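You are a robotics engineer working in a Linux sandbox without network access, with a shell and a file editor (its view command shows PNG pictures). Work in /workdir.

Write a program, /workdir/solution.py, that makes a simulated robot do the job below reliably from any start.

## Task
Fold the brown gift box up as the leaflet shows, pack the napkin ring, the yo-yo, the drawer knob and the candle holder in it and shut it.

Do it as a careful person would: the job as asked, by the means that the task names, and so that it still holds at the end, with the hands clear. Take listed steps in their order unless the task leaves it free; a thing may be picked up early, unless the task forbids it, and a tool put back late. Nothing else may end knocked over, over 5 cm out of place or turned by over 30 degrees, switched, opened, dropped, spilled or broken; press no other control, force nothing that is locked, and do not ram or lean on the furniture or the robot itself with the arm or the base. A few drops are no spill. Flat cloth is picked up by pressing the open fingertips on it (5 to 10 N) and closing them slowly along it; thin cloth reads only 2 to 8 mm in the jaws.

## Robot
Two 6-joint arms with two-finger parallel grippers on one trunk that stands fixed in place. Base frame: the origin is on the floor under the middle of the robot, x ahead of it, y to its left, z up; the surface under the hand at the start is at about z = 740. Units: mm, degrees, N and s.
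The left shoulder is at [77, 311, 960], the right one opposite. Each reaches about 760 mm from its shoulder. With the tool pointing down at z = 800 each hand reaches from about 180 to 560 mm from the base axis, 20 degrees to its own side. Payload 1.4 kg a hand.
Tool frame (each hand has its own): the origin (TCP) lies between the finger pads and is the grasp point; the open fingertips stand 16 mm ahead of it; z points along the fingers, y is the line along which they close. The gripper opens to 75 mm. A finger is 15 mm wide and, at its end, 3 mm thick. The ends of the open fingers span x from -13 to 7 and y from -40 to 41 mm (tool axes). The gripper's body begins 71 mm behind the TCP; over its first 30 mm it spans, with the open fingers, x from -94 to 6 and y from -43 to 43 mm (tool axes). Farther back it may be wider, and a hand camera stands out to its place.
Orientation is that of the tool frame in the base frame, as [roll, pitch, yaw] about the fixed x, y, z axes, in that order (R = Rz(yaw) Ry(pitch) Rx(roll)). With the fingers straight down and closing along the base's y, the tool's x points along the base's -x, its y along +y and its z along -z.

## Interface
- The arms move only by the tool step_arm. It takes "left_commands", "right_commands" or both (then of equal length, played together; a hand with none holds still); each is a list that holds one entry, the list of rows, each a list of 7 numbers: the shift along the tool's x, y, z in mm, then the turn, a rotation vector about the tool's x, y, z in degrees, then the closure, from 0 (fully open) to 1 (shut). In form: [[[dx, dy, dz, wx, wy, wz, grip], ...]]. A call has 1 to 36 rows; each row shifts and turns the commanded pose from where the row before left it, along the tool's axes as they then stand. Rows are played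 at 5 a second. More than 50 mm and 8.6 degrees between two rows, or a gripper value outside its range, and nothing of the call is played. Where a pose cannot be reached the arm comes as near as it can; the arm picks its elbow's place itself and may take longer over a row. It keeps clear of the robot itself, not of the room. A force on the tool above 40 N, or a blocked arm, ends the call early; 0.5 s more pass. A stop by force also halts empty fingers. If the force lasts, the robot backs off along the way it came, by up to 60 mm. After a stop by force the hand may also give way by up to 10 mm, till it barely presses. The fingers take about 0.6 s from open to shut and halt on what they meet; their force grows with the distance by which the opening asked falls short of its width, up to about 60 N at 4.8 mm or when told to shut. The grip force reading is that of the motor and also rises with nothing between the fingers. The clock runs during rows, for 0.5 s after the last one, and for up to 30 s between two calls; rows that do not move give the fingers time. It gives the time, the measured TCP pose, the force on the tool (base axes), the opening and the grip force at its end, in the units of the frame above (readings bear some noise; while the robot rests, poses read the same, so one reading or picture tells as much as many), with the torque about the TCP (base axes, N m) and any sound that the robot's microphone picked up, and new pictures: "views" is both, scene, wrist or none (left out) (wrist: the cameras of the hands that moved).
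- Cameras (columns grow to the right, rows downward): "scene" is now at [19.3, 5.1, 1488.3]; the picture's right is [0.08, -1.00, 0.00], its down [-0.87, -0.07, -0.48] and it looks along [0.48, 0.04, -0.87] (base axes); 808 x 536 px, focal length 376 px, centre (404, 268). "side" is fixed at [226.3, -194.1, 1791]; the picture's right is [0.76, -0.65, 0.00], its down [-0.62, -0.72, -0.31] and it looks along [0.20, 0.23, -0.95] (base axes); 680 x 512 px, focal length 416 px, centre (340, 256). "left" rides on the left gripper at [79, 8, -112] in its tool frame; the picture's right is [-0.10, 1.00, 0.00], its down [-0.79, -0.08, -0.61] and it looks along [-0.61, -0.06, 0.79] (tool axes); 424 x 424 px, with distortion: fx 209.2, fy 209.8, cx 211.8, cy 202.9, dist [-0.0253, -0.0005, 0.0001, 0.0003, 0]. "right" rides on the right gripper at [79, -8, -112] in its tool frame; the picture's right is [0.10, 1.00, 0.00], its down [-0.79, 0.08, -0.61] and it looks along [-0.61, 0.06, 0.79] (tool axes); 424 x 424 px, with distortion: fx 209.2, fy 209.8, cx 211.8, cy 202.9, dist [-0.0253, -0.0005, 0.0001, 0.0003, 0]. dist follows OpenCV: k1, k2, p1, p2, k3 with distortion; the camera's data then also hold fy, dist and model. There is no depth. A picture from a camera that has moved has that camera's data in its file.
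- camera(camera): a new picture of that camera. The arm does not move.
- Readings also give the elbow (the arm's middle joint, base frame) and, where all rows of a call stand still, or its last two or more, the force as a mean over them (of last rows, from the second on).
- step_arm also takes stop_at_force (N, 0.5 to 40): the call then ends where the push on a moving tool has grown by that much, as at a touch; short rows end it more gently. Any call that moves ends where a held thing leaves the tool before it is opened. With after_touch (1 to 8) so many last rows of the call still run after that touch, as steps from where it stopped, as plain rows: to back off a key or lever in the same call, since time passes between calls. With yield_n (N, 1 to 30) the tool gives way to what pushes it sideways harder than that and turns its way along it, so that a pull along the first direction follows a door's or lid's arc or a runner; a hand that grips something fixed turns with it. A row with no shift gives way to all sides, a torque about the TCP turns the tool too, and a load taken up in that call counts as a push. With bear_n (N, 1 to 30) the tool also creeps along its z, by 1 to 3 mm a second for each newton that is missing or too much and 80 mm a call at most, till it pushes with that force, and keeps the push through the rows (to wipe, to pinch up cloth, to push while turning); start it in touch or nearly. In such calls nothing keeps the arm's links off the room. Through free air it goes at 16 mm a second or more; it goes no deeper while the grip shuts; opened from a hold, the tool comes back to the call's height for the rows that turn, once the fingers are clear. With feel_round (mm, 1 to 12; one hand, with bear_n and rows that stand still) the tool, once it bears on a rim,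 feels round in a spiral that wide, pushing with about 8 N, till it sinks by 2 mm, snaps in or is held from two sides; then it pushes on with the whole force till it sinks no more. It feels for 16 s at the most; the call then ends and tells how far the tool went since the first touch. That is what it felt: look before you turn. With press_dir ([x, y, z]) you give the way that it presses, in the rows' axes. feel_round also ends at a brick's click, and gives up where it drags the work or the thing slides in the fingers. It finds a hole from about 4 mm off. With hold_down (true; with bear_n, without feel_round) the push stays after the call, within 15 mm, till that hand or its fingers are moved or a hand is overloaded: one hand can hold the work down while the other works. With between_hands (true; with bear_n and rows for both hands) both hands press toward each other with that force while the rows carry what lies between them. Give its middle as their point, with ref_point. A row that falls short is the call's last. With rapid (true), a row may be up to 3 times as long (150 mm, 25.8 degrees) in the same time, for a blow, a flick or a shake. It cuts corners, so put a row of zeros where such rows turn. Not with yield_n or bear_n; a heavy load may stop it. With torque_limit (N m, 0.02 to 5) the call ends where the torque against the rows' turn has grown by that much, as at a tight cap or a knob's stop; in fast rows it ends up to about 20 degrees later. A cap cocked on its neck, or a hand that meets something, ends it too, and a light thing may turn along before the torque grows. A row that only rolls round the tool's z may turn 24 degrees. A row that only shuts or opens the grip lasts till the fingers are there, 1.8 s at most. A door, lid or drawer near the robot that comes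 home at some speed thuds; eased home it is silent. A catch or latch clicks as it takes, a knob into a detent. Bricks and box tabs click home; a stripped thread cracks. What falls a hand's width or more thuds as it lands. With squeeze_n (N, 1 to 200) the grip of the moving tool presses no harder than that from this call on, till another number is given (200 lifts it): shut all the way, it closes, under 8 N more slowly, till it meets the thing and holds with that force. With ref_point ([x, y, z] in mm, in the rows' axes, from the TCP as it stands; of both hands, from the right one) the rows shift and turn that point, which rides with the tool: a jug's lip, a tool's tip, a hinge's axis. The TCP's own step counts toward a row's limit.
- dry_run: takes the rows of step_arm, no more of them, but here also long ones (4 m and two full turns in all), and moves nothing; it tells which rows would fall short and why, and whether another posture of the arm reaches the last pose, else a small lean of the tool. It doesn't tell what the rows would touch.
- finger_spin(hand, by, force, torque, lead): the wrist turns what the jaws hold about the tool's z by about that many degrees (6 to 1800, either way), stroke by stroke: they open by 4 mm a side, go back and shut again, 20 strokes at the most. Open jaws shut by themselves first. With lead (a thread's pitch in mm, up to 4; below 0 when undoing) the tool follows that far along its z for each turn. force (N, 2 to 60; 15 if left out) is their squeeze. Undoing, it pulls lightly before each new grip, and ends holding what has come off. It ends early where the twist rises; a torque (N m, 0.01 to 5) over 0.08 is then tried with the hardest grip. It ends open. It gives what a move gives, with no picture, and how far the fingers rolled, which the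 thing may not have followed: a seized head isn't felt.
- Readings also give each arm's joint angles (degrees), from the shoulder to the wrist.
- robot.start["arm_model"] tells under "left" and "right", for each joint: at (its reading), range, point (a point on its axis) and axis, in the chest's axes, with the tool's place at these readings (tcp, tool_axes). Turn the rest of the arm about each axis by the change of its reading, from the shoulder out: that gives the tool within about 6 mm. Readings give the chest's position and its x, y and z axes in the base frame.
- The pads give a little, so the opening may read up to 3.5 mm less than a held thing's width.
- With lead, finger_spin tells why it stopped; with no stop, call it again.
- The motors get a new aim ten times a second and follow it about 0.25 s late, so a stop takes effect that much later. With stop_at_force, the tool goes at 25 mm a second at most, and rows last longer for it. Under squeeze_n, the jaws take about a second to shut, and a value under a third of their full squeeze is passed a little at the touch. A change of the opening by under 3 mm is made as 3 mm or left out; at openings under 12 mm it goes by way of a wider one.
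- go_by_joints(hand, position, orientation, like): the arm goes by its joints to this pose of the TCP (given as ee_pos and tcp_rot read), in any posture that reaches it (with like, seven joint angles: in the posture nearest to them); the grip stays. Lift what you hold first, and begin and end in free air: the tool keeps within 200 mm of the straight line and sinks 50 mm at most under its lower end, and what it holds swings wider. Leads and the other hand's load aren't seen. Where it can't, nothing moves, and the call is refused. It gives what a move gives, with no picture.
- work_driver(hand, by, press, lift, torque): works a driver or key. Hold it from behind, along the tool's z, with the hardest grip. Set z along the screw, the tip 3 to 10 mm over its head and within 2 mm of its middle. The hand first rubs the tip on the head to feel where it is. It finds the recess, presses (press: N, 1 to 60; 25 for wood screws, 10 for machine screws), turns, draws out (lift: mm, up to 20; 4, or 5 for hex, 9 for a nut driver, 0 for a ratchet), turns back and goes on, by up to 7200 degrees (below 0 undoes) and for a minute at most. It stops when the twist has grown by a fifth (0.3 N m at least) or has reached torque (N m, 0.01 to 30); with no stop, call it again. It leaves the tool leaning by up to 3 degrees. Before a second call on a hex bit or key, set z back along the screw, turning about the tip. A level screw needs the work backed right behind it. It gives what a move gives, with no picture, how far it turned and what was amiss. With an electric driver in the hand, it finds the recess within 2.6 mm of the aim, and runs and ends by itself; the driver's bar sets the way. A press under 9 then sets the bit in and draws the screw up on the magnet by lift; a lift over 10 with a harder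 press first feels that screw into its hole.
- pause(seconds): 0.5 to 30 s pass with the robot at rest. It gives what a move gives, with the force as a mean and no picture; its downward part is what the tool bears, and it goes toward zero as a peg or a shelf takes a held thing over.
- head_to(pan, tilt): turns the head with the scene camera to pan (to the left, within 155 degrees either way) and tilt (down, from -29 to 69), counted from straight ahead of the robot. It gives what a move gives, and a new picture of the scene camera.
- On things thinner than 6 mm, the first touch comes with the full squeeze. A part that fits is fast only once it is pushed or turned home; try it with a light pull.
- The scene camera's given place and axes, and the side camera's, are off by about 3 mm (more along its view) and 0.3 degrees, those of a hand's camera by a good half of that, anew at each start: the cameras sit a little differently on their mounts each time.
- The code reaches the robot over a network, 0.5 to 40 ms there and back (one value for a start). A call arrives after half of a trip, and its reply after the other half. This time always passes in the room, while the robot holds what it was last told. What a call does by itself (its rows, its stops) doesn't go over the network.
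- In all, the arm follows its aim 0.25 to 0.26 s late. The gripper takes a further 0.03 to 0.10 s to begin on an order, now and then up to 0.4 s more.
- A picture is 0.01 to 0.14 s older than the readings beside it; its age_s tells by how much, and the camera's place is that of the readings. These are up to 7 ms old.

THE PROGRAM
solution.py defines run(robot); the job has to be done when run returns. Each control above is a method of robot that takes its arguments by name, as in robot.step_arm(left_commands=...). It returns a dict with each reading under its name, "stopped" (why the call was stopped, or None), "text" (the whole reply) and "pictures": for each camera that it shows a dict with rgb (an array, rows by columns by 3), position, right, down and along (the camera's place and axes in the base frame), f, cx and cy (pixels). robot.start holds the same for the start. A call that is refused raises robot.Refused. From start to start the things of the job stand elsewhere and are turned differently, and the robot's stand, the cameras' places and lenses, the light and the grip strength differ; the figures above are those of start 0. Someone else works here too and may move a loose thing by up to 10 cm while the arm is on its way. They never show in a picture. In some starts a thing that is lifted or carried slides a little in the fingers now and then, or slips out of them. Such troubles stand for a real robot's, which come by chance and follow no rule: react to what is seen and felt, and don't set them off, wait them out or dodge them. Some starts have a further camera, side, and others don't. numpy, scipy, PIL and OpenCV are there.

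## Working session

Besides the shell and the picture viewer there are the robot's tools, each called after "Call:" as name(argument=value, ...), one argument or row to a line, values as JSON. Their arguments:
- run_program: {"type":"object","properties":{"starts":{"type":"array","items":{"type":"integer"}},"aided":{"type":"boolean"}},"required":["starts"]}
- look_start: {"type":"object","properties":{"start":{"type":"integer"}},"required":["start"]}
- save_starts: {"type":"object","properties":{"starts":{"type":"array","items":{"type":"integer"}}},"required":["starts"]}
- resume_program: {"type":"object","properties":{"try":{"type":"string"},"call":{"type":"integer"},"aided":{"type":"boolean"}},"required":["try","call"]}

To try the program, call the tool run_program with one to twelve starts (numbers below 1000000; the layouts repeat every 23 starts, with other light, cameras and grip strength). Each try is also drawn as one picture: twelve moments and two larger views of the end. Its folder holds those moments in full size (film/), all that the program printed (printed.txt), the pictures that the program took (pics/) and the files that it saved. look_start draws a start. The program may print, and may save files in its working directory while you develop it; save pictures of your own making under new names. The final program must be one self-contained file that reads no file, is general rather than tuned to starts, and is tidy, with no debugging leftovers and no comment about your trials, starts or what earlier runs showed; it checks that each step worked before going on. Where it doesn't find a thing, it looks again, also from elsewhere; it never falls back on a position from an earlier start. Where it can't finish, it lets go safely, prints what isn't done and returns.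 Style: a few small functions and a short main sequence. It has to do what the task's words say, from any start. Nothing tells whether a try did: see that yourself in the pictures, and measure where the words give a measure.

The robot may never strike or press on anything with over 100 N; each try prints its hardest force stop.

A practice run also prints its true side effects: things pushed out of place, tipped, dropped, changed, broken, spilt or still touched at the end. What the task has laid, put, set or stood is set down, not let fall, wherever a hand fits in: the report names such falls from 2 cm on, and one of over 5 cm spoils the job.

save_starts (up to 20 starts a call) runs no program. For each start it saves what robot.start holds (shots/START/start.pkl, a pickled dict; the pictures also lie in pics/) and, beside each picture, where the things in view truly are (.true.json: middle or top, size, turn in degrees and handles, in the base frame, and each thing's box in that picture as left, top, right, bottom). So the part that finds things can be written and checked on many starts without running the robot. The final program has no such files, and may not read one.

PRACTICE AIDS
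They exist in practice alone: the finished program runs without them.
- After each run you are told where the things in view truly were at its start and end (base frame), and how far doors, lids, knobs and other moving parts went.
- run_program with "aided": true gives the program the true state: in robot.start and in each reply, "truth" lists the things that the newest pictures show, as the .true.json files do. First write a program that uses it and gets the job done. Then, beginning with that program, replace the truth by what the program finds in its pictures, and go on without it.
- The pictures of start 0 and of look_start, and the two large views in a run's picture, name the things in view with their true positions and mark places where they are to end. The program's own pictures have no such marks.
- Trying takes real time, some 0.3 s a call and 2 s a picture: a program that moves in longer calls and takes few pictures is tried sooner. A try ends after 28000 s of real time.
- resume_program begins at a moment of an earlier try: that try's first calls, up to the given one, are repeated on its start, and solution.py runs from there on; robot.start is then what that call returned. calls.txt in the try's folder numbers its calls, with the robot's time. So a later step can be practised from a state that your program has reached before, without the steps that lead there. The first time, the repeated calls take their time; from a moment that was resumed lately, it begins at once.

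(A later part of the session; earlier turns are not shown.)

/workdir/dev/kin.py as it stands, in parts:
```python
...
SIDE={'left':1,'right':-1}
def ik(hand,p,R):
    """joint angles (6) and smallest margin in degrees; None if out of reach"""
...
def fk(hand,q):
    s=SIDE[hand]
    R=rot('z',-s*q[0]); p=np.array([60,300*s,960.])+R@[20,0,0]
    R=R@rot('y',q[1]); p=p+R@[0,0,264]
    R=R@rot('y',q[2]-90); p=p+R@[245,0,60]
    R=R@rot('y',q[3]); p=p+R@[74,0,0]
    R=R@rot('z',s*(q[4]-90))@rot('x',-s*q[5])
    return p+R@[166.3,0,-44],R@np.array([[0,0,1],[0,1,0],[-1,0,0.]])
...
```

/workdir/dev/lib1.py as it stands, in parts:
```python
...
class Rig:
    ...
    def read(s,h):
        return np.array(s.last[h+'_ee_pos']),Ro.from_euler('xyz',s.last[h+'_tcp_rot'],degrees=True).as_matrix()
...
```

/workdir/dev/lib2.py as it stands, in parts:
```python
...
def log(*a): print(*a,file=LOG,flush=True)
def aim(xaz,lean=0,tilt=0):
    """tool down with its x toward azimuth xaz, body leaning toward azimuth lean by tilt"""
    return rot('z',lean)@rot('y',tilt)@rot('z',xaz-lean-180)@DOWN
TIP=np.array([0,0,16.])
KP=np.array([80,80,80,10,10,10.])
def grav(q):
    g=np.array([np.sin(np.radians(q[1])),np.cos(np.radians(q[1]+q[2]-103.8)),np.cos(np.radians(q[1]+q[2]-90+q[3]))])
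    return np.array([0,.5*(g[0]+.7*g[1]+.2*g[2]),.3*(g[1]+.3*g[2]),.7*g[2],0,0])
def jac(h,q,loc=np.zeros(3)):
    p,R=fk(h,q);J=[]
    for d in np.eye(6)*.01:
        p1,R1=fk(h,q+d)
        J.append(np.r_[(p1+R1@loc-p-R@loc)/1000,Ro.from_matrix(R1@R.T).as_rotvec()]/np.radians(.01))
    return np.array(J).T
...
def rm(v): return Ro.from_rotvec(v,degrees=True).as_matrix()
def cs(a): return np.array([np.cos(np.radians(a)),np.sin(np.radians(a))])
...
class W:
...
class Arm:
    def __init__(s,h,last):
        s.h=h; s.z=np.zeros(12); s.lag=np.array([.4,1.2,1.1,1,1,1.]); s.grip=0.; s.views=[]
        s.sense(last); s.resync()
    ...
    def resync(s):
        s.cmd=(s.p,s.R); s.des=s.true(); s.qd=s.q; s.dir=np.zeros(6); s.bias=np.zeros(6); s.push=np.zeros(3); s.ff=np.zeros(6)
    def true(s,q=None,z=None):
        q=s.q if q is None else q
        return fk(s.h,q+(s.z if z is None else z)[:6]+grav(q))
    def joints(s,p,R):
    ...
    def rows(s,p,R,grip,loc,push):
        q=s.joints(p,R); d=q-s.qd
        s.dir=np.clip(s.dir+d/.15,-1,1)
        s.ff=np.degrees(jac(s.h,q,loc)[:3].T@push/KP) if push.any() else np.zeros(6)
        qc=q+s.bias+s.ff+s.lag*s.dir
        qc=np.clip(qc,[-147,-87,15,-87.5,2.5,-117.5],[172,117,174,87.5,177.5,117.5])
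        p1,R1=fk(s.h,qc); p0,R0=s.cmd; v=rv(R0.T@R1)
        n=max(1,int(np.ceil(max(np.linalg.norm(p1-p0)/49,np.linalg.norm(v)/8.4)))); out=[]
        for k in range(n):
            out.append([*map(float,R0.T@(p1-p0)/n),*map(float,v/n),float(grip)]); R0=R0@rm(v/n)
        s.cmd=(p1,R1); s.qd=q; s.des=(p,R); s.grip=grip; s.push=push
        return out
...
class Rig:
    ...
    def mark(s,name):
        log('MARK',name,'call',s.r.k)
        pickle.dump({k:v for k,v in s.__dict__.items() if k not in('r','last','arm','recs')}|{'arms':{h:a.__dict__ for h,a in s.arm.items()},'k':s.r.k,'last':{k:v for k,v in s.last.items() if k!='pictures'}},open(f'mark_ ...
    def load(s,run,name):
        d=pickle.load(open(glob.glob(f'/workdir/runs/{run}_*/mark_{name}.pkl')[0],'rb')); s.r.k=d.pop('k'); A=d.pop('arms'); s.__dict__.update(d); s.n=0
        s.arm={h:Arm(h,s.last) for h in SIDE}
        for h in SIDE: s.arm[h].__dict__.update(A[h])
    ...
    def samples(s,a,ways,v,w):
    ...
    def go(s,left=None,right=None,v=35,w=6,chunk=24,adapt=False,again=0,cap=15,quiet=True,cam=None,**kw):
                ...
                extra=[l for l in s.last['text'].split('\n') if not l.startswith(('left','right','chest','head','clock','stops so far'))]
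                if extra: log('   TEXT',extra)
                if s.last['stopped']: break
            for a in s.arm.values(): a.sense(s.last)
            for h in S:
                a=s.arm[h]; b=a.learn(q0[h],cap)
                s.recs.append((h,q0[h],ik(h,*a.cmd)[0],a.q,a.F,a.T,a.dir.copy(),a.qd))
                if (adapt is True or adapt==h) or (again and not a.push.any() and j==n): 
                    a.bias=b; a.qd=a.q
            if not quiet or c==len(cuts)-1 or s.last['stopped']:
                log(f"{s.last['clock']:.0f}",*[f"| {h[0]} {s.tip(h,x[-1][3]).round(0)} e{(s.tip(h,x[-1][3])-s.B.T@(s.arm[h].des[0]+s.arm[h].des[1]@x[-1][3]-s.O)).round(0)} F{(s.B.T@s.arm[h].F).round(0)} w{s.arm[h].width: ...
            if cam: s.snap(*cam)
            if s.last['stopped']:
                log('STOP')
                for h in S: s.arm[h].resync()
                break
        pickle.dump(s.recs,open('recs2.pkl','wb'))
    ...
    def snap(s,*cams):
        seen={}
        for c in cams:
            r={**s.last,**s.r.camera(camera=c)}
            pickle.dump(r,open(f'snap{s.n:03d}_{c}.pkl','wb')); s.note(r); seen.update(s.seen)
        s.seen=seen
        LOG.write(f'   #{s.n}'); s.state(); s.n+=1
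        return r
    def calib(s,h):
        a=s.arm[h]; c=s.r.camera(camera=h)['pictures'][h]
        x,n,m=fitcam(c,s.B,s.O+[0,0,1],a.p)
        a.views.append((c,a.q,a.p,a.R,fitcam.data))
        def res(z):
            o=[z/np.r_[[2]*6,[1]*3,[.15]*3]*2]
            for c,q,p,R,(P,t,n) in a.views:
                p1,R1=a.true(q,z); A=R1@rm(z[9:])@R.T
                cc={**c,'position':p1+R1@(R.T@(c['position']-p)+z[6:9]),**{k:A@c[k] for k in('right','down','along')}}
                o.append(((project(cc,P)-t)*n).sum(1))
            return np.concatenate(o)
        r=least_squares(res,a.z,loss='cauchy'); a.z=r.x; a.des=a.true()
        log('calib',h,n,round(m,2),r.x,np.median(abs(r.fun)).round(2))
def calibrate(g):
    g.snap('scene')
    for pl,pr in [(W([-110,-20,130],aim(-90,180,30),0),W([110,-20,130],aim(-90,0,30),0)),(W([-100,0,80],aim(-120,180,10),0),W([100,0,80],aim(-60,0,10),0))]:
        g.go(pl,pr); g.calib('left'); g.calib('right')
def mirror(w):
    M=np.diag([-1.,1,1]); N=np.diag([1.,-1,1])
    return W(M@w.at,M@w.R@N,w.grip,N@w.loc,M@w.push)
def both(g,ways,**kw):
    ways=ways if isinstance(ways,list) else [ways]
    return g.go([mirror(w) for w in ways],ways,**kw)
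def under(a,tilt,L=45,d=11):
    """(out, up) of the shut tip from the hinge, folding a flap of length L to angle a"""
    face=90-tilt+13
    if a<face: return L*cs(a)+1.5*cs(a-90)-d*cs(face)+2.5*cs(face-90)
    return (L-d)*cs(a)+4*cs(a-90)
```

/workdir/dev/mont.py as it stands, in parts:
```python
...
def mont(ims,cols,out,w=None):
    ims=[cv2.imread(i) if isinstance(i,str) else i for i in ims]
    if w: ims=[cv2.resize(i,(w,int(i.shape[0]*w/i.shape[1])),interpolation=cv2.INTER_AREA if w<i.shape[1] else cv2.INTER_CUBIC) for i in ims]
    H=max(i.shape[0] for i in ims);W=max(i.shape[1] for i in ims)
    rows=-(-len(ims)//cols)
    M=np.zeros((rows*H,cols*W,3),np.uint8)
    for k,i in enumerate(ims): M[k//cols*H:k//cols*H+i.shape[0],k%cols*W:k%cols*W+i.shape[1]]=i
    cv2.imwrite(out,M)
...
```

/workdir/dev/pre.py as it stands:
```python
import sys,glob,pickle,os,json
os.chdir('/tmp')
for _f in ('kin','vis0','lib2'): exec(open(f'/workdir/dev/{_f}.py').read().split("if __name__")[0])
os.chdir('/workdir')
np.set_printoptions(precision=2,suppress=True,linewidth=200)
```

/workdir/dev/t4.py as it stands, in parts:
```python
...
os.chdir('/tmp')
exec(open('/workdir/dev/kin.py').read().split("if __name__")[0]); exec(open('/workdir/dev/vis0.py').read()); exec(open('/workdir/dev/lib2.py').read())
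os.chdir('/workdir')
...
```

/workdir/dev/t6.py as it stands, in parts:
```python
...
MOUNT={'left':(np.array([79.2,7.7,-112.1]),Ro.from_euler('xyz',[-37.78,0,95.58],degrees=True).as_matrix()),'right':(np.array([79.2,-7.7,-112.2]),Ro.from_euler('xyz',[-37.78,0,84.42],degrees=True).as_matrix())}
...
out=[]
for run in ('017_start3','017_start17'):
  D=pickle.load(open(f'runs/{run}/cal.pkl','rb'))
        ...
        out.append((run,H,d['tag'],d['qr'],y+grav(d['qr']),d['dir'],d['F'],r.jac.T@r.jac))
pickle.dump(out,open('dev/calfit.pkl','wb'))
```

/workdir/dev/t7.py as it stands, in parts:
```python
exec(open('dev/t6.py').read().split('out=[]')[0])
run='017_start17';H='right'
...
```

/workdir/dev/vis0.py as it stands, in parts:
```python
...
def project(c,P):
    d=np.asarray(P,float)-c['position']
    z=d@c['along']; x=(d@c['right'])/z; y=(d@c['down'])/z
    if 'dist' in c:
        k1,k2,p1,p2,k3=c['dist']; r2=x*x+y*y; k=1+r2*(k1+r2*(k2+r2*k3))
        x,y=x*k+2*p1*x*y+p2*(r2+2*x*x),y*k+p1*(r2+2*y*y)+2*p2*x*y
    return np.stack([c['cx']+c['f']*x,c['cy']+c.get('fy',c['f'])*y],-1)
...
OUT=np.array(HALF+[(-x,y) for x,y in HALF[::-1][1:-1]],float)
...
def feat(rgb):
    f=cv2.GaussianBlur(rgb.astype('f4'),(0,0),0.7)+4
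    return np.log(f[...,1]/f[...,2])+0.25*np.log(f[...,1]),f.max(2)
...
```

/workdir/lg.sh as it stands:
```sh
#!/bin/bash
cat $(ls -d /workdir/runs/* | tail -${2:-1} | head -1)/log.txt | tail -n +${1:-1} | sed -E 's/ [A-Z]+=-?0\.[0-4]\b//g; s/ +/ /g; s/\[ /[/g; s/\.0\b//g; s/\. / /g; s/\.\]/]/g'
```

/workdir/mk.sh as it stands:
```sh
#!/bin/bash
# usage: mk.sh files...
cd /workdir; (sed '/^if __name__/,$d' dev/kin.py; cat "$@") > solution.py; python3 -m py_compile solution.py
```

View /workdir/v/m.png

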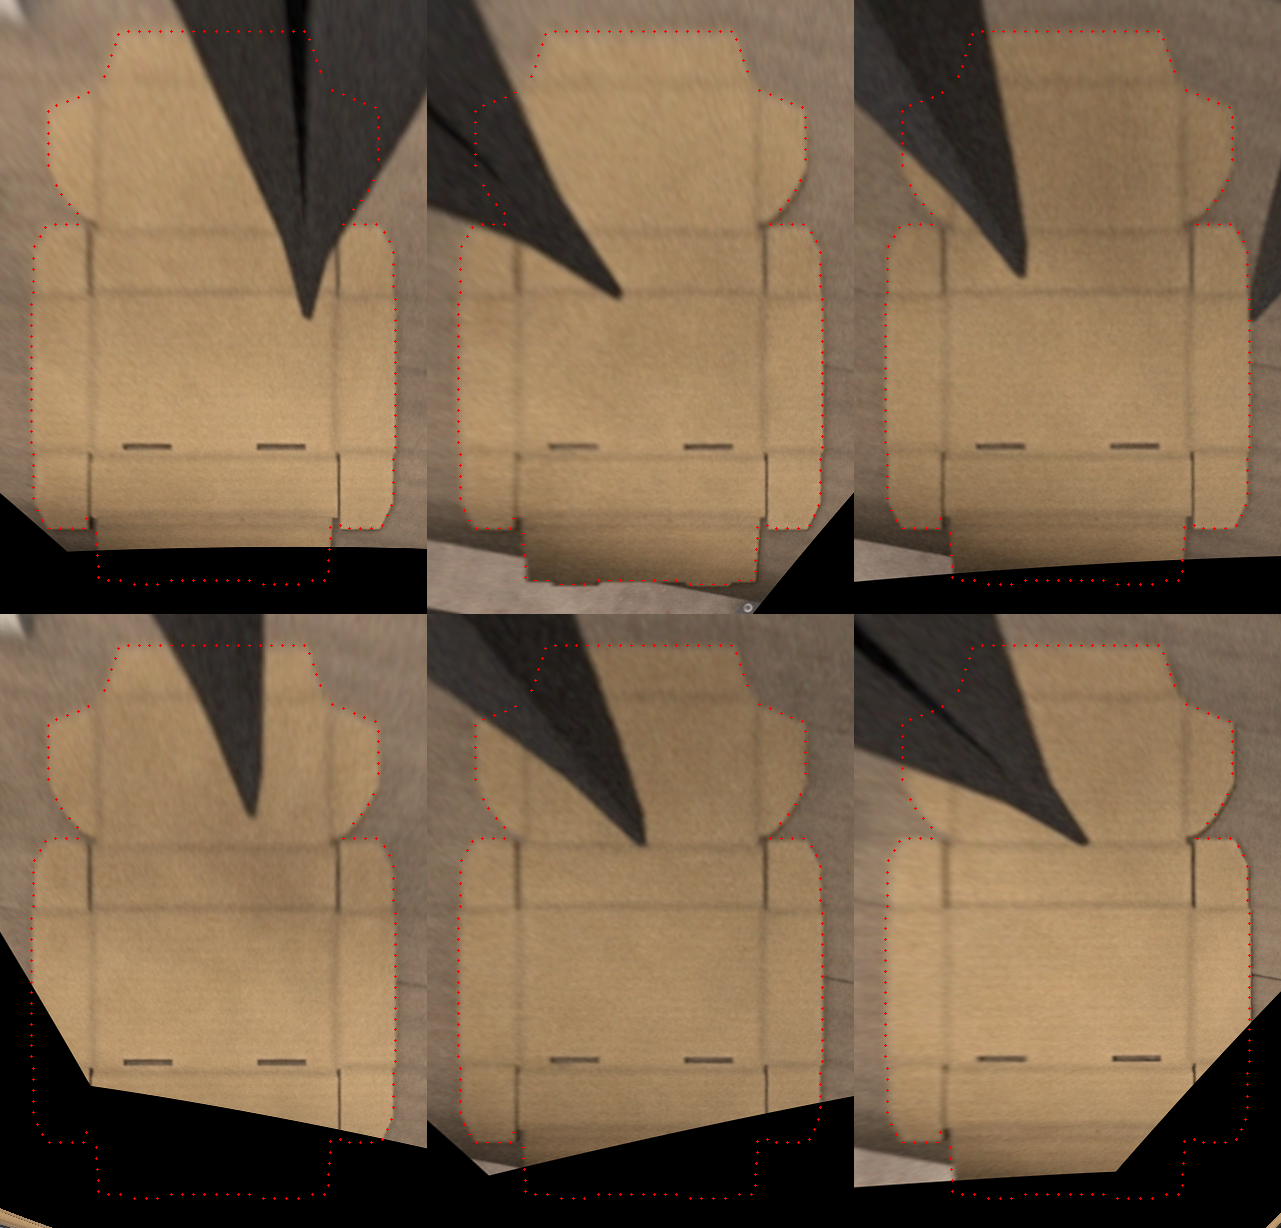

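```bash
cd /workdir && cat > dev/t8.py <<'E'
exec(open('dev/t6.py').read().split('out=[]')[0])
A=pickle.load(open('dev/calfit.pkl','rb'))
def gt(q):
    return np.array([np.sin(np.radians(q[1])),np.cos(np.radians(q[1]+q[2]-103.8)),np.cos(np.radians(q[1]+q[2]-90+q[3]))])
G=[(r,h) for r in ('017_start3','017_start17') for h in SIDE]
def pose(a,x,k,mode):
    run,H,tag,q,y,dr,F,I=a; z=x[12*k:12*k+12]; c=x[48:]
    d=z[:6]+grav(q)
    p,R=fk(H,q); 
    # gravity torque of the tool on J5, J6
    J=jac(H,q,np.array([-30,0,-110.])); tg=J[:3].T@[0,0,-10.]
    g=gt(q)
    if mode>=1: d=d+np.array([0,c[0]*g[0]+c[1]*g[1],c[2]*g[1],c[3]*tg[3],c[4]*tg[4],c[5]*tg[5]])
    if mode>=2: d=d+c[6:12]*dr
    if mode>=3: d=d+c[12:18]*np.tanh(tg/.1)
    p,R=fk(H,q+d); R1=R@rm(z[9:]); m=MOUNT[H][0]
    return p+R@(m+z[6:9])-R1@m,R1,fk(H,q+d)
for mode in (0,1,2,3):
    use=[(a,G.index(a[:2])) for a in A if a[2]=='free']
    Ls=[np.linalg.cholesky(np.linalg.inv(np.linalg.inv(a[7])*.3+np.eye(6)*.1**2)).T for a,k in use]
    def res(x):
        o=[(ik(a[1],*pose(a,x,k,mode)[:2])[0]-a[3]-a[4])@L.T for (a,k),L in zip(use,Ls)]
        return np.concatenate(o+[x[:48]/np.tile(np.r_[[3]*6,[1]*3,[.15]*3],4),x[48:]/3])
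    r=least_squares(res,np.zeros(66),loss='soft_l1',max_nfev=15); x=r.x
    print('mode',mode,r.cost,x[48:]); print(x[:48].reshape(4,12))
    E=np.array([(lambda P,Q:P[0]+P[1]@TIP-Q[0]-Q[1]@TIP)(pose(a,x,k,mode),fk(a[1],a[3]+a[4])) for a,k in use]); print('tip err med',np.median(abs(E),0))
    for k in range(4): print('touch z',np.array([(lambda P:P[0]+P[1]@TIP)(pose(a,x,k,mode)[2])[2]-740 for a in A if a[2]=='touch' and a[:2]==G[k] and a[6][2]>4.5]))
E
time python3 dev/t8.py
```

```text
mode 0 637.3146604501826 [0. 0. 0. 0. 0. 0. 0. 0. 0. 0. 0. 0. 0. 0. 0. 0. 0. 0.]
[[-0.79 -0.5  -0.2   1.11 -0.71 -0.27 -0.9   0.88 -0.59  0.07 -0.04 -0.03]
 [-1.39  0.04 -1.03  2.33 -1.37  1.59 -2.96 -0.02  3.58 -0.11  0.02  0.01]
 [-0.44 -0.7   0.28  0.47  0.2   1.35 -2.62 -2.49 -0.06  0.03  0.01  0.04]
 [-0.82  0.51 -1.4   2.63 -0.4   2.01 -3.08  0.05  0.38 -0.06 -0.08  0.  ]]
tip err med [1.38 1.35 1.81]
touch z [2.46 0.91 2.78 1.55]
touch z [2.43 0.78 2.26 1.14]
touch z [2.77 1.55 3.35 2.85 1.67]
touch z [ 0.58 -0.7   2.92  2.32  1.02]
mode 1 561.2243982317875 [ -1.23   0.86  -1.46   0.56   2.18 -11.12   0.     0.     0.     0.     0.     0.     0.     0.     0.     0.     0.     0.  ]
[[-0.75 -0.31  0.95  1.06 -0.74 -0.47  0.02  0.62 -2.06  0.22 -0.05 -0.02]
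 [-1.36  0.05 -0.05  2.38 -1.54  1.39 -1.91 -0.24  3.07 -0.13 -0.08  0.02]
 [-0.47 -1.04  1.33  0.56 -0.04  1.11 -1.95 -2.29  0.54  0.04 -0.03  0.04]
 [-0.74  0.57 -0.6   2.91 -0.52  1.86 -1.52 -0.02  0.2  -0.03 -0.27  0.01]]
tip err med [1.24 1.4  0.8 ]
touch z [2.12 0.55 2.72 1.52]
touch z [3.28 1.64 2.98 1.87]
touch z [4.44 3.24 5.71 5.22 4.07]
touch z [1.82 0.53 3.78 3.19 1.92]
mode 2 424.6361087039709 [ -0.8    1.    -0.94   0.18   1.17 -10.78  -0.25  -0.09   0.07  -0.25  -0.19  -0.37   0.     0.     0.     0.     0.     0.  ]
[[-0.86 -0.4   0.22  1.2  -0.69 -0.49  0.75  1.32 -2.76  0.21 -0.03 -0.04]
 [-1.46 -0.03 -0.71  2.43 -1.46  1.35 -0.69 -0.52  2.63 -0.12 -0.    0.03]
 [-0.5  -0.95  0.38  0.91  0.15  1.08 -0.24 -1.26  0.11  0.11 -0.06  0.04]
 [-0.95  0.35 -1.04  2.76 -0.57  1.71 -1.2  -0.38  0.01 -0.02 -0.13  0.02]]
tip err med [1.05 1.02 1.02]
touch z [ 1.27 -0.29  2.29  1.07]
touch z [2.63 0.99 2.88 1.77]
touch z [3.94 2.73 5.53 5.04 3.89]
touch z [1.38 0.11 3.84 3.25 1.97]
mode 3 420.39386923566036 [-0.79  1.02 -0.96 -0.06  2.25 -0.94 -0.25 -0.09  0.07 -0.25 -0.2  -0.37  0.   -0.24 -0.19  0.07 -0.24 -1.21]
[[-0.88 -0.2   0.44  1.2  -0.69 -0.55  0.74  1.26 -2.64  0.18 -0.04 -0.04]
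 [-1.48  0.17 -0.48  2.4  -1.45  1.29 -0.73 -0.52  2.68 -0.12 -0.01  0.03]
 [-0.51 -0.75  0.64  0.88  0.15  1.03 -0.38 -1.39  0.09  0.1  -0.09  0.04]
 [-0.97  0.54 -0.79  2.72 -0.56  1.66 -1.28 -0.35  0.04  0.   -0.12  0.02]]
tip err med [0.99 1.   1.04]
touch z [ 1.29 -0.29  2.35  1.14]
touch z [2.59 0.92 2.88 1.77]
touch z [3.82 2.59 5.49 4.99 3.84]
touch z [1.36 0.07 3.84 3.25 1.97]
real	6m52.708s
user	6m55.887s
sys	0m0.104s
```

```bash
cd /workdir && python3 - <<'E'
s=open('dev/lib2.py').read()
a=s.index("    def calib(s,h):"); b=s.index("def mirror(w)")
new='''    def calib(s,h):
        a=s.arm[h]; c=s.r.camera(camera=h)['pictures'][h]
        F,V=feat(c['rgb']); FV=(F,cv2.dilate((V<70).astype('u1'),np.ones((5,5))))
        q=ik(h,*tool_of(h,c))[0]; q=q+grav(q)-SLACK*a.dir; cam=lambda q,y:cam_at(h,c,*fk(h,q+y)); best=None
        for y in [a.z[:6]]+([np.array([0,1,-2,3,0,0.]),np.array([0,-1,2,-2,0,0.])] if not a.views else []):
            for rng in (30,20,12,8,5,3,3):
                P,t,n=edges(cam(q,y),FV,s.B,s.O,rng)
                y=least_squares(lambda y:np.r_[((project(cam(q,y),P)-t)*n).sum(1),y/3],y,loss='cauchy',f_scale=max(.5,rng/5),max_nfev=10).x
            sc=(abs(((project(cam(q,y),P)-t)*n).sum(1))<.7).sum()
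            if best is None or sc>best[0]: best=(sc,y,P,t,n)
        a.views.append((q,*best[2:]))
        r=least_squares(lambda y:np.concatenate([((project(cam(q,y),P)-t)*n).sum(1) for q,P,t,n in a.views]+[y/2]),best[1],loss='soft_l1',f_scale=2)
        a.z[:6]=r.x; a.des=a.true()
        log('calib',h,best[0],len(best[2]),best[1],r.x,np.median(abs(r.fun)).round(2))
SLACK=np.array([.25,.1,0,.25,.2,.35])
MOUNT={'left':(np.array([79.2,7.7,-112.1]),Ro.from_euler('xyz',[-37.78,0,95.58],degrees=True).as_matrix()),'right':(np.array([79.2,-7.7,-112.2]),Ro.from_euler('xyz',[-37.78,0,84.42],degrees=True).as_matrix())}
def tool_of(h,c):
    m,M=MOUNT[h]; R=Ro.from_matrix(np.c_[c['right'],c['down'],c['along']]@M.T).as_matrix(); return c['position']-R@m,R
def cam_at(h,c,p,R):
    m,M=MOUNT[h]; C=R@M
    return {**c,'position':p+R@m,'right':C[:,0],'down':C[:,1],'along':C[:,2]}
P0,N0=samples(OUT)
def edges(c,FV,B,O,rng):
    F,dark=FV
    N=np.c_[N0,np.zeros(len(N0))]@B.T; P=np.c_[P0,np.zeros(len(P0))]@B.T+O
    P[:,2]+=np.where(((c['position']-P)*N).sum(1)>0,0,3)
    uv=project(c,P); tg=project(c,P+np.cross(N,[0,0,1]))-uv
    n=np.c_[-tg[:,1],tg[:,0]]; n/=np.linalg.norm(n,axis=1)[:,None]; n*=np.sign(((project(c,P+N)-uv)*n).sum(1))[:,None]
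    s=np.arange(-rng-1,rng+1.01,.25); q=(uv[:,None]+s[None,:,None]*n[:,None]).astype('f4')-0.5
    pr=cv2.remap(F,q[...,0],q[...,1],cv2.INTER_LINEAR); dk=cv2.remap(dark,q[...,0],q[...,1],cv2.INTER_NEAREST,borderValue=1)
    g=pr[:,:-8]-pr[:,8:]; g[dk[:,4:-4]>0]=0; k=g.argmax(1); ok=(g.max(1)>0.08)&((P-c['position'])@c['along']>30)
    return P[ok],(uv+s[4:-4][k][:,None]*n)[ok],n[ok]
def calibrate(g):
    g.snap('scene')
    for w in (W([90,-80,140],aim(-100,-30,15),0),W([100,-70,90],aim(-70,0,25),1),W([70,-90,70],aim(-110,-60,5),1)):
        both(g,[w,w]); g.calib('left'); g.calib('right')
'''
s=s[:a]+new+s[b:]
s=s.replace("KP=np.array([80,80,80,10,10,10.])","KP=np.array([80,80,80,17,15,15.])").replace("np.array([.4,1.2,1.1,1,1,1.])","np.array([.4,1.1,.9,1.1,1.2,1.2])")
s=s.replace("return fk(s.h,q+(s.z if z is None else z)[:6]+grav(q))","return fk(s.h,q+s.z[:6]+grav(q)-SLACK*s.dir)")
s=s.replace("qc=q+s.bias+s.ff+s.lag*s.dir","qc=q+s.bias+s.ff+(s.lag+SLACK)*s.dir")
s=s.replace("s.cmd=(s.p,s.R); s.des=s.true(); s.qd=s.q; s.dir=np.zeros(6);","s.cmd=(s.p,s.R); s.dir=np.zeros(6); s.des=s.true(); s.qd=s.q;")
s=s.replace("a.bias=b; a.qd=a.q","a.bias=b; a.qd=a.q-SLACK*a.dir")
open('dev/lib2.py','w').write(s)
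E
cat > dev/e5.py <<'E'
def run(robot):
    g=Rig(robot); calibrate(g); g.mark('cal')
    A=aim(-90,0,12); F=[0,-38.7,16.]
    both(g,W([150,0,30],A,0,F),again=1)
    both(g,W([148,0,0],A,0,F,push=(0,0,-1)),v=6,quiet=False,chunk=2)
    both(g,W([137,0,0],A,0,F,push=(0,0,-1)),v=4); g.snap('right','left')
    both(g,W([137,0,0],A,0,F,push=(-8,0,0)),v=5); g.snap('right','left')
    for a in (10,20,30,40,50):
        x,z=45*cs(a)
        both(g,W([92+x,0,z],A,0,F,push=(-8,0,a/25)),v=4); g.snap('right','left')
    g.snap('scene')
    both(g,W([160,0,30],A,0,F),v=8); g.snap('right','left')
E
./mk.sh dev/vis0.py dev/lib2.py dev/e5.py
```

```text
(no output)
```

Call:
run_program(
  starts=[3],
  aided=true,
)

```text
start 3: the program ran to its end; ended at 23 s after 40 calls; force stops 0; side effects: none; picture: runs/018_start3/film.png
truly, at the start (base frame, mm): brown gift box middle [391.0, -45.0, 741.0], turned -92.0 degrees; napkin ring middle [543.0, 216.0, 754.0], turned -150.0 degrees; brown gift box inside top [393.0, -45.0, 743.0], turned -92.0 degrees; yo-yo middle [321.0, 174.0, 754.0], turned -76.0 degrees; drawer knob middle [587.0, -268.0, 753.0], turned -73.0 degrees; candle holder middle [376.0, -261.0, 753.0], turned 103.0 degrees; brown gift box left front ear middle [308.0, 71.0, 741.0], turned to -0.0 degrees (shut 90.0, open 0.0); brown gift box right front ear middle [301.0, -157.0, 741.0], turned to -0.0 degrees (shut 90.0, open 0.0); brown gift box inner wall middle [256.0, -42.0, 741.0], turned to -0.0 degrees (shut 90.0, open 0.0); brown gift box left side middle [394.0, 69.0, 741.0], turned to 0.0 degrees (shut 90.0, open 0.0); brown gift box wall top middle [281.0, -42.0, 741.0], turned to -0.0 degrees (shut 90.0, open 0.0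); brown gift box right side middle [388.0, -159.0, 741.0], turned to 0.0 degrees (shut 90.0, open 0.0); brown gift box front wall middle [307.0, -43.0, 741.0], turned to -0.0 degrees (shut 90.0, open 0.0); brown gift box right back ear middle [472.0, -161.0, 741.0], turned to 0.0 degrees (shut 90.0, open 0.0); brown gift box left back ear middle [478.0, 66.0, 741.0], turned to 0.0 degrees (shut 90.0, open 0.0); brown gift box back wall middle [476.0, -48.0, 741.0], turned to -0.0 degrees (shut 90.0, open 0.0)
truly, at the end (base frame, mm): brown gift box middle [394.0, -77.0, 742.0], turned -89.0 degrees; napkin ring middle [543.0, 216.0, 754.0], turned -150.0 degrees; brown gift box inside top [396.0, -77.0, 743.0], turned -89.0 degrees; yo-yo middle [321.0, 174.0, 754.0], turned -76.0 degrees; drawer knob middle [587.0, -268.0, 753.0], turned -73.0 degrees; candle holder middle [376.0, -261.0, 753.0], turned 103.0 degrees; brown gift box left side middle [393.0, 37.0, 742.0], turned to -0.1 degrees (shut 90.0, open 0.0); brown gift box right side middle [395.0, -191.0, 742.0], turned to 0.0 degrees (shut 90.0, open 0.0); brown gift box left back ear middle [476.0, 38.0, 742.0], turned to 0.0 degrees (shut 90.0, open 0.0); brown gift box left front ear middle [306.0, 36.0, 742.0], turned to 0.0 degrees (shut 90.0, open 0.0); brown gift box right back ear middle [479.0, -190.0, 742.0], turned to 0.0 degrees (shut 90.0, open 0.0); brown gift box right front ear middle [309.0, -192.0, 742.0], turned to 0.0 degrees (shut 90.0, open 0.0); brown gift box front wall middle [310.0, -78.0, 742.0], turned to -0.0 degrees (shut 90.0, open 0.0); brown gift box back wall middle [478.0, -76.0, 742.0], turned to -0.0 degrees (shut 90.0, open 0.0); brown gift box wall top middle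 [284.0, -78.0, 742.0], turned to -0.0 degrees (shut 90.0, open 0.0); brown gift box left lid wing middle [559.0, 28.0, 742.0], turned to 0.0 degrees (shut 90.0, open 0.0)
truly, parts that move: brown gift box left front ear turns from 90 (shut) to 0 (open) degrees: -0 at the start, -0 to -0 on the way, 0 at the end; brown gift box right front ear turns from 90 (shut) to 0 (open) degrees: -0 at the start, -0 to -0 on the way, 0 at the end; brown gift box inner wall turns from 90 (shut) to 0 (open) degrees: -0 at the start, -0 to -0 on the way, -0 at the end; brown gift box left side turns from 90 (shut) to 0 (open) degrees: 0 at the start, -0.1 to 0 on the way, -0.1 at the end; brown gift box wall top turns from 90 (shut) to 0 (open) degrees: -0 at the start, -0 to -0 on the way, -0 at the end; brown gift box right side turns from 90 (shut) to 0 (open) degrees: 0 at the start, 0 to 0 on the way, 0 at the end; brown gift box front wall turns from 90 (shut) to 0 (open) degrees: -0 at the start, -0 to -0 on the way, -0 at the end; brown gift box right back ear turns from 90 (shut) to 0 (open) degrees: 0 at the start, 0 to 0 on the way, 0 at the end
```

```bash
cd /workdir && ./lg.sh
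```

```text
 #0 BOX [391, -45, 741] -92 0 
2 | l [-89 -83 134] e[1 -3 -6] F[1 1 1] w75 | r [88 -82 135] e[-2 -2 -5] F[0 1 1] w75
calib left 226 262 [-1.3 -0.4 0 1 -0.9 -0.3] [-1.3 -0.5 0.1 0.9 -0.9 -0.3] 0.27
calib right 209 250 [-2 1.1 -0.8 0.9 -1.6 1.4] [-2 1.1 -0.8 0.9 -1.6 1.5] 0.28
4 | l [-100 -70 88] e[-0 -0 -2] F[-1 -3 1] w0 | r [99 -70 89] e[-1 -0 -1] F[-0 -3 1] w0
calib left 200 223 [-1.6 -0.3 -0.3 1.6 -1 -1.2] [-1.6 -0.8 1.3 -0.3 -1.3 -0.8] 0.36
calib right 180 200 [-1.7 1.2 -1.4 1.7 -1.6 1.1] [-1.5 1 -1.2 1.4 -1.2 1.7] 0.51
7 | l [-73 -91 70] e[-3 -1 0] F[-3 -4 0] w0 | r [73 -92 69] e[3 -2 -1] F[3 -2 -1] w0
calib left 161 193 [-0.7 -0.3 -0.6 2 -0.1 0 ] [-1.6 -0.8 1.2 -0.2 -1.2 -0.8] 0.41
calib right 136 167 [-1.8 1.1 -1.3 2 -1 1.4] [-2.1 1.3 -1.3 1.6 -1.7 1.1] 0.7
MARK cal call 10
10 | l [-155 -7 34] e[-5 -7 4] F[-2 -4 0] w75 | r [151 -3 30] e[1 -3 -0] F[1 -3 0] w75
10 | l [-150 -1 20] e[-1 -1 0] F[-1 1 1] w75 | r [151 -1 19] e[1 -1 -1] F[-0 -1 1] w75
11 | l [-150 0 9] e[-1 0 -1] F[-0 0 1] w75 | r [151 -1 9] e[2 -1 -1] F[1 -0 1] w75
12 | l [-149 0 -1] e[-1 0 -1] F[0 1 1] w75 | r [151 -1 -1] e[3 -1 -1] F[1 0 2] w75
13 | l [-141 -3 -1] e[-4 -3 -1] F[-3 -4 1] w75 | r [139 1 -2] e[2 1 -2] F[1 -2 0] w75
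 #1 BOX [391, -46, 741] -91 0 
15 | l [-107 5 4] e[30 5 4] F[1 2 -2] w75 | r [113 1 4] e[-24 1 4] F[2 -3 -0] w75
 #2 BOX [394, -77, 742] -89 0 
17 | l [-102 7 20] e[34 7 12] F[-3 -4 0] w75 | r [104 -0 11] e[-32 -0 4] F[0 -1 -2] w75
 #3 BOX [394, -77, 742] -89 0 
18 | l [-100 6 24] e[35 6 9] F[0 -1 -2] w75 | r [103 -0 18] e[-32 -0 3] F[1 -0 -1] w75
 #4 BOX [394, -77, 742] -89 0 
19 | l [-96 6 31] e[35 6 8] F[-0 1 -1] w75 | r [98 -0 26] e[-33 -0 4] F[-1 -1 -3] w75
 #5 BOX [394, -77, 742] -89 0 
20 | l [-91 4 38] e[35 4 9] F[-1 -0 -2] w75 | r [92 1 34] e[-35 1 6] F[1 1 -1] w75
 #6 BOX [394, -77, 742] -89 0 
21 | l [-85 5 44] e[36 5 10] F[-2 -1 -1] w75 | r [87 2 40] e[-34 2 6] F[-0 1 -2] w75
 #7 BOX [394, -77, 742] -89 0 
 #8 BOX [394, -77, 742] -89 0 
23 | l [-158 -3 24] e[2 -3 -6] F[2 4 -1] w75 | r [155 -3 28] e[-5 -3 -2] F[-0 4 -1] w75
 #9 BOX [394, -77, 742] -89 0 
```

```bash
cd /workdir && cat > dev/e5.py <<'E'
def run(robot):
    g=Rig(robot); g.load('018','cal')
    A=aim(-90,0,15); F=[0,-38.7,16.]
    both(g,W([150,0,30],A,0,F),again=1)
    both(g,W([148,0,0],A,0,F,push=(0,0,-3)),v=6)
    both(g,W([125,0,0],A,0,F,push=(0,0,-3)),v=4); g.snap('right')
    both(g,W([125,0,0],A,0,F,push=(-7,0,-3)),v=5); g.snap('right'); g.mark('sq')
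    for a in (10,20,30,40,50):
        x,z=45*cs(a)
        both(g,W([80+x,0,z],A,0,F,push=(-7,0,min(1,a/8-3))),v=3); g.snap('right','left')
    g.snap('scene')
    both(g,W([160,0,30],A,0,F),v=8); g.snap('right','left')
E
./mk.sh dev/vis0.py dev/lib2.py dev/e5.py
```

```text
(no output)
```

Call:
resume_program(
  try="018_start3",
  call=10,
  aided=true,
)

```text
start 3: the program ran to its end; ended at 23 s after 26 calls; force stops 0; side effects: none; picture: runs/019_start3/film.png
truly, at the start (base frame, mm): brown gift box middle [391.0, -45.0, 741.0], turned -92.0 degrees; napkin ring middle [543.0, 216.0, 754.0], turned -150.0 degrees; brown gift box inside top [393.0, -45.0, 743.0], turned -92.0 degrees; yo-yo middle [321.0, 174.0, 754.0], turned -76.0 degrees; drawer knob middle [587.0, -268.0, 753.0], turned -73.0 degrees; candle holder middle [376.0, -261.0, 753.0], turned 103.0 degrees; brown gift box left front ear middle [308.0, 71.0, 741.0], turned to -0.0 degrees (shut 90.0, open 0.0); brown gift box right front ear middle [301.0, -157.0, 741.0], turned to -0.0 degrees (shut 90.0, open 0.0); brown gift box inner wall middle [256.0, -42.0, 741.0], turned to -0.0 degrees (shut 90.0, open 0.0); brown gift box left side middle [394.0, 69.0, 741.0], turned to 0.0 degrees (shut 90.0, open 0.0); brown gift box wall top middle [281.0, -42.0, 741.0], turned to -0.0 degrees (shut 90.0, open 0.0); brown gift box right side middle [388.0, -159.0, 741.0], turned to 0.0 degrees (shut 90.0, open 0.0); brown gift box front wall middle [307.0, -43.0, 741.0], turned to -0.0 degrees (shut 90.0, open 0.0); brown gift box right back ear middle [472.0, -161.0, 741.0], turned to 0.0 degrees (shut 90.0, open 0.0); brown gift box left back ear middle [478.0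, 66.0, 741.0], turned to 0.0 degrees (shut 90.0, open 0.0); brown gift box back wall middle [476.0, -48.0, 741.0], turned to -0.0 degrees (shut 90.0, open 0.0)
truly, at the end (base frame, mm): brown gift box middle [358.0, -33.0, 742.0], turned -95.0 degrees; napkin ring middle [543.0, 216.0, 754.0], turned -150.0 degrees; brown gift box inside top [360.0, -34.0, 743.0], turned -95.0 degrees; yo-yo middle [321.0, 174.0, 754.0], turned -76.0 degrees; drawer knob middle [587.0, -268.0, 753.0], turned -73.0 degrees; candle holder middle [376.0, -261.0, 753.0], turned 103.0 degrees; brown gift box left side middle [368.0, 80.0, 742.0], turned to 0.1 degrees (shut 90.0, open 0.0); brown gift box right side middle [348.0, -147.0, 742.0], turned to 0.7 degrees (shut 90.0, open 0.0); brown gift box right back ear middle [432.0, -154.0, 742.0], turned to 0.3 degrees (shut 90.0, open 0.0); brown gift box left front ear middle [281.0, 88.0, 742.0], turned to -0.1 degrees (shut 90.0, open 0.0); brown gift box left back ear middle [451.0, 73.0, 742.0], turned to 0.4 degrees (shut 90.0, open 0.0); brown gift box right front ear middle [262.0, -140.0, 742.0], turned to -0.4 degrees (shut 90.0, open 0.0); brown gift box front wall middle [274.0, -26.0, 742.0], turned to -0.7 degrees (shut 90.0, open 0.0); brown gift box back wall middle [442.0, -41.0, 741.0], turned to 0.2 degrees (shut 90.0, open 0.0); brown gift box wall top middle [248.0, -24.0, 742.0], turned to -0.2 degrees (shut 90.0, open 0.0); brown gift box right lid wing middle [515.0, -151.0, 742.0], turned to -0.0 degrees (shut 90.0, open 0.0)
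truly, parts that move: brown gift box left front ear turns from 90 (shut) to 0 (open) degrees: -0 at the start, -0.1 to -0 on the way, -0.1 at the end; brown gift box right front ear turns from 90 (shut) to 0 (open) degrees: -0 at the start, -0.4 to -0 on the way, -0.4 at the end; brown gift box inner wall turns from 90 (shut) to 0 (open) degrees: -0 at the start, -0 to -0 on the way, -0 at the end; brown gift box left side turns from 90 (shut) to 0 (open) degrees: 0 at the start, 0 to 0.1 on the way, 0.1 at the end; brown gift box wall top turns from 90 (shut) to 0 (open) degrees: -0 at the start, -0.2 to -0 on the way, -0.2 at the end; brown gift box right side turns from 90 (shut) to 0 (open) degrees: 0 at the start, 0 to 0.7 on the way, 0.7 at the end; brown gift box front wall turns from 90 (shut) to 0 (open) degrees: -0 at the start, -0.7 to -0 on the way, -0.7 at the end; brown gift box right back ear turns from 90 (shut) to 0 (open) degrees: 0 at the start, 0 to 0.3 on the way, 0.3 at the end
```

```bash
cd /workdir && ./lg.sh
```

```text
10 | l [-150 -3 32] e[0 -3 2] F[-1 -3 0] w75 | r [147 4 31] e[-3 4 1] F[-1 -0 -0] w75
12 | l [-152 -3 -2] e[-4 -3 -2] F[-1 1 6] w74 | r [151 -4 -5] e[3 -4 -5] F[1 1 1] w75
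13 | l [-145 -2 -3] e[-20 -2 -3] F[-5 -2 4] w75 | r [135 -1 -6] e[10 -1 -6] F[3 -2 1] w75
 #0 BOX [391, -40, 742] -92 0 
14 | l [-138 -4 -3] e[-13 -4 -3] F[-3 2 1] w75 | r [138 -1 -5] e[13 -1 -5] F[8 -3 0] w75
 #1 BOX [391, -39, 742] -92 0 
MARK sq call 17
16 | l [-137 -5 -1] e[-13 -5 -9] F[-4 1 -3] w75 | r [136 -8 2] e[12 -8 -6] F[6 -0 -2] w75
 #2 BOX [386, -37, 746] -94 1 
17 | l [-141 -8 9] e[-18 -8 -7] F[-7 -1 -2] w75 | r [135 -6 12] e[12 -6 -4] F[7 4 -0] w75
 #3 BOX [380, -33, 755] -94 2 
19 | l [-138 -10 19] e[-19 -10 -4] F[-7 4 -2] w75 | r [136 -5 20] e[17 -5 -3] F[7 5 -2] w75
 #4 BOX [372, -33, 765] -94 2 
20 | l [-136 -10 24] e[-22 -10 -5] F[-8 4 -2] w75 | r [137 -6 28] e[23 -6 -1] F[8 4 -2] w75
 #5 BOX [364, -34, 771] -94 3 
21 | l [-137 -11 31] e[-28 -11 -4] F[-8 4 -1] w75 | r [135 -7 33] e[26 -7 -1] F[9 5 -1] w75
 #6 BOX [355, -34, 777] -94 3 
 #7 BOX [355, -34, 777] -94 3 
23 | l [-159 -2 27] e[1 -2 -3] F[2 3 -1] w75 | r [156 2 27] e[-4 2 -3] F[-1 3 -1] w75
 #8 BOX [358, -33, 742] -95 0 
```

```bash
cd /workdir && cat > dev/e5.py <<'E'
def run(robot):
    g=Rig(robot); g.load('018','cal'); g.frozen=1
    A=aim(-90,0,10); F=[0,-38.7,16.]
    both(g,W([150,0,30],A,0,F),again=1)
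    both(g,W([148,0,0],A,0,F,push=(0,0,-3)),v=6)
    both(g,W([125,0,0],A,0,F,push=(0,0,-3)),v=4); g.snap('right')
    both(g,W([125,0,0],A,0,F,push=(-8,0,-3)),v=5); g.snap('right'); g.mark('sq')
    for a,t in ((8,0),(16,-8),(24,-13),(32,-15),(45,-15),(60,-10)):
        x,z=45*cs(a)
        both(g,W([80+x,0,z],aim(-90,0,t),0,F,push=(-8,0,min(0,a/8-3))),v=3,w=3); g.snap('right','left')
    g.snap('scene')
    both(g,W([160,0,30],A,0,F),v=8); g.snap('right','left')
E
./mk.sh dev/vis0.py dev/lib2.py dev/e5.py
```

```text
(no output)
```

Call:
resume_program(
  try="018_start3",
  call=10,
  aided=true,
)

```text
start 3: the program ran to its end; ended at 23 s after 29 calls; force stops 0; side effects: none; picture: runs/020_start3/film.png
truly, at the start (base frame, mm): brown gift box middle [391.0, -45.0, 741.0], turned -92.0 degrees; napkin ring middle [543.0, 216.0, 754.0], turned -150.0 degrees; brown gift box inside top [393.0, -45.0, 743.0], turned -92.0 degrees; yo-yo middle [321.0, 174.0, 754.0], turned -76.0 degrees; drawer knob middle [587.0, -268.0, 753.0], turned -73.0 degrees; candle holder middle [376.0, -261.0, 753.0], turned 103.0 degrees; brown gift box left front ear middle [308.0, 71.0, 741.0], turned to -0.0 degrees (shut 90.0, open 0.0); brown gift box right front ear middle [301.0, -157.0, 741.0], turned to -0.0 degrees (shut 90.0, open 0.0); brown gift box inner wall middle [256.0, -42.0, 741.0], turned to -0.0 degrees (shut 90.0, open 0.0); brown gift box left side middle [394.0, 69.0, 741.0], turned to 0.0 degrees (shut 90.0, open 0.0); brown gift box wall top middle [281.0, -42.0, 741.0], turned to -0.0 degrees (shut 90.0, open 0.0); brown gift box right side middle [388.0, -159.0, 741.0], turned to 0.0 degrees (shut 90.0, open 0.0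); brown gift box front wall middle [307.0, -43.0, 741.0], turned to -0.0 degrees (shut 90.0, open 0.0); brown gift box right back ear middle [472.0, -161.0, 741.0], turned to 0.0 degrees (shut 90.0, open 0.0); brown gift box left back ear middle [478.0, 66.0, 741.0], turned to 0.0 degrees (shut 90.0, open 0.0); brown gift box back wall middle [476.0, -48.0, 741.0], turned to -0.0 degrees (shut 90.0, open 0.0)
truly, at the end (base frame, mm): brown gift box middle [394.0, -81.0, 742.0], turned -88.0 degrees; napkin ring middle [543.0, 216.0, 754.0], turned -150.0 degrees; brown gift box inside top [396.0, -81.0, 743.0], turned -88.0 degrees; yo-yo middle [321.0, 174.0, 754.0], turned -76.0 degrees; drawer knob middle [587.0, -268.0, 753.0], turned -73.0 degrees; candle holder middle [376.0, -261.0, 753.0], turned 103.0 degrees; brown gift box right side middle [398.0, -195.0, 742.0], turned to -0.0 degrees (shut 90.0, open 0.0); brown gift box left side middle [391.0, 33.0, 742.0], turned to -0.0 degrees (shut 90.0, open 0.0); brown gift box right front ear middle [311.0, -198.0, 742.0], turned to 0.0 degrees (shut 90.0, open 0.0); brown gift box left back ear middle [474.0, 36.0, 742.0], turned to 0.0 degrees (shut 90.0, open 0.0); brown gift box left front ear middle [304.0, 30.0, 742.0], turned to 0.0 degrees (shut 90.0, open 0.0); brown gift box right back ear middle [482.0, -192.0, 742.0], turned to 0.0 degrees (shut 90.0, open 0.0); brown gift box front wall middle [310.0, -84.0, 742.0], turned to 0.0 degrees (shut 90.0, open 0.0); brown gift box wall top middle [284.0, -84.0, 742.0], turned to -0.0 degrees (shut 90.0, open 0.0); brown gift box back wall middle [479.0, -78.0, 742.0], turned to -0.0 degrees (shut 90.0, open 0.0); brown gift box inner wall middle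 [259.0, -85.0, 742.0], turned to -0.0 degrees (shut 90.0, open 0.0)
truly, parts that move: brown gift box left front ear turns from 90 (shut) to 0 (open) degrees: -0 at the start, -0 to -0 on the way, 0 at the end; brown gift box right front ear turns from 90 (shut) to 0 (open) degrees: -0 at the start, -0 to -0 on the way, 0 at the end; brown gift box inner wall turns from 90 (shut) to 0 (open) degrees: -0 at the start, -0 to -0 on the way, -0 at the end; brown gift box left side turns from 90 (shut) to 0 (open) degrees: 0 at the start, 0 to 0 on the way, -0 at the end; brown gift box wall top turns from 90 (shut) to 0 (open) degrees: -0 at the start, -0 to -0 on the way, -0 at the end; brown gift box right side turns from 90 (shut) to 0 (open) degrees: 0 at the start, 0 to 0 on the way, -0 at the end; brown gift box front wall turns from 90 (shut) to 0 (open) degrees: -0 at the start, -0 to -0 on the way, 0 at the end; brown gift box right back ear turns from 90 (shut) to 0 (open) degrees: 0 at the start, 0 to 0 on the way, 0 at the end
```

```bash
cd /workdir && ./lg.sh
```

```text
10 | l [-150 1 32] e[0 1 2] F[-1 -3 0] w75 | r [150 5 31] e[0 5 1] F[-0 -1 -0] w75
12 | l [-152 -3 -3] e[-4 -3 -3] F[-1 1 6] w74 | r [147 -4 -4] e[-1 -4 -4] F[1 1 1] w75
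13 | l [-139 -3 -3] e[-14 -3 -3] F[-3 -3 2] w75 | r [128 -7 -4] e[3 -7 -4] F[2 -3 1] w75
 #0 BOX [392, -47, 742] -91 0 
14 | l [-100 -1 2] e[25 -1 2] F[-1 -3 0] w75 | r [102 -5 -1] e[-23 -5 -1] F[1 -3 0] w75
 #1 BOX [394, -81, 742] -88 0 
MARK sq call 17
 TEXT ['stopped in row 3 (left hand): the arm was blocked (arm near the other arm); the commanded pose is now the measured one']
16 | l [-90 3 6] e[34 3 -0] F[2 1 -1] w75 | r [94 4 4] e[-30 4 -2] F[-1 1 0] w75
STOP
 #2 BOX [394, -81, 742] -88 0 
 TEXT ['stopped in row 3 (left hand): the arm was blocked (arm near the other arm); the commanded pose is now the measured one']
17 | l [-93 0 6] e[30 0 -6] F[1 1 0] w75 | r [97 -1 4] e[-27 -1 -9] F[-0 0 0] w75
STOP
 #3 BOX [394, -81, 742] -88 0 
18 | l [-92 -0 6] e[29 -0 -12] F[-1 -1 0] w75 | r [96 -2 5] e[-26 -2 -13] F[2 -3 0] w75
 #4 BOX [394, -81, 742] -88 0 
 TEXT ['stopped in row 2 (left hand): the arm was blocked (arm near the other arm); the commanded pose is now the measured one']
18 | l [-92 -0 7] e[26 -0 -17] F[-0 -0 0] w75 | r [96 -2 6] e[-22 -2 -18] F[0 1 -0] w75
STOP
 #5 BOX [394, -81, 742] -88 0 
 TEXT ['stopped in row 1 (left hand): the arm was blocked (arm near the other arm); the commanded pose is now the measured one']
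19 | l [-92 0 7] e[20 0 -25] F[1 1 0] w75 | r [96 -2 6] e[-16 -2 -26] F[0 0 -1] w75
STOP
 #6 BOX [394, -81, 742] -88 0 
 TEXT ['stopped in row 1 (left hand): the arm was blocked (arm near the other arm); the commanded pose is now the measured one']
20 | l [-92 0 6] e[10 0 -33] F[-0 -1 0] w75 | r [96 -2 6] e[-6 -2 -33] F[-0 0 -0] w75
STOP
 #7 BOX [394, -81, 742] -88 0 
 #8 BOX [394, -81, 742] -88 0 
22 | l [-163 -5 27] e[-3 -5 -3] F[2 4 -1] w75 | r [161 -6 27] e[1 -6 -3] F[-1 3 -2] w75
 #9 BOX [394, -81, 742] -88 0 
```

```bash
cd /workdir && python3 - <<'E'
import pickle,cv2,sys
sys.path.insert(0,'dev');from mont import mont
ims=[]
for r,k in (('019',0),('019',1),('019',3),('020',0),('020',1),('018',1)):
    im=pickle.load(open(f'runs/{r}_start3/snap{k:03d}_right.pkl','rb'))['pictures']['right']['rgb'][...,::-1]
    ims.append(cv2.resize(im[140:220,110:210],None,fx=4,fy=4,interpolation=cv2.INTER_CUBIC))
mont(ims,3,'v/m.png')
E
```

```text
(no output)
```

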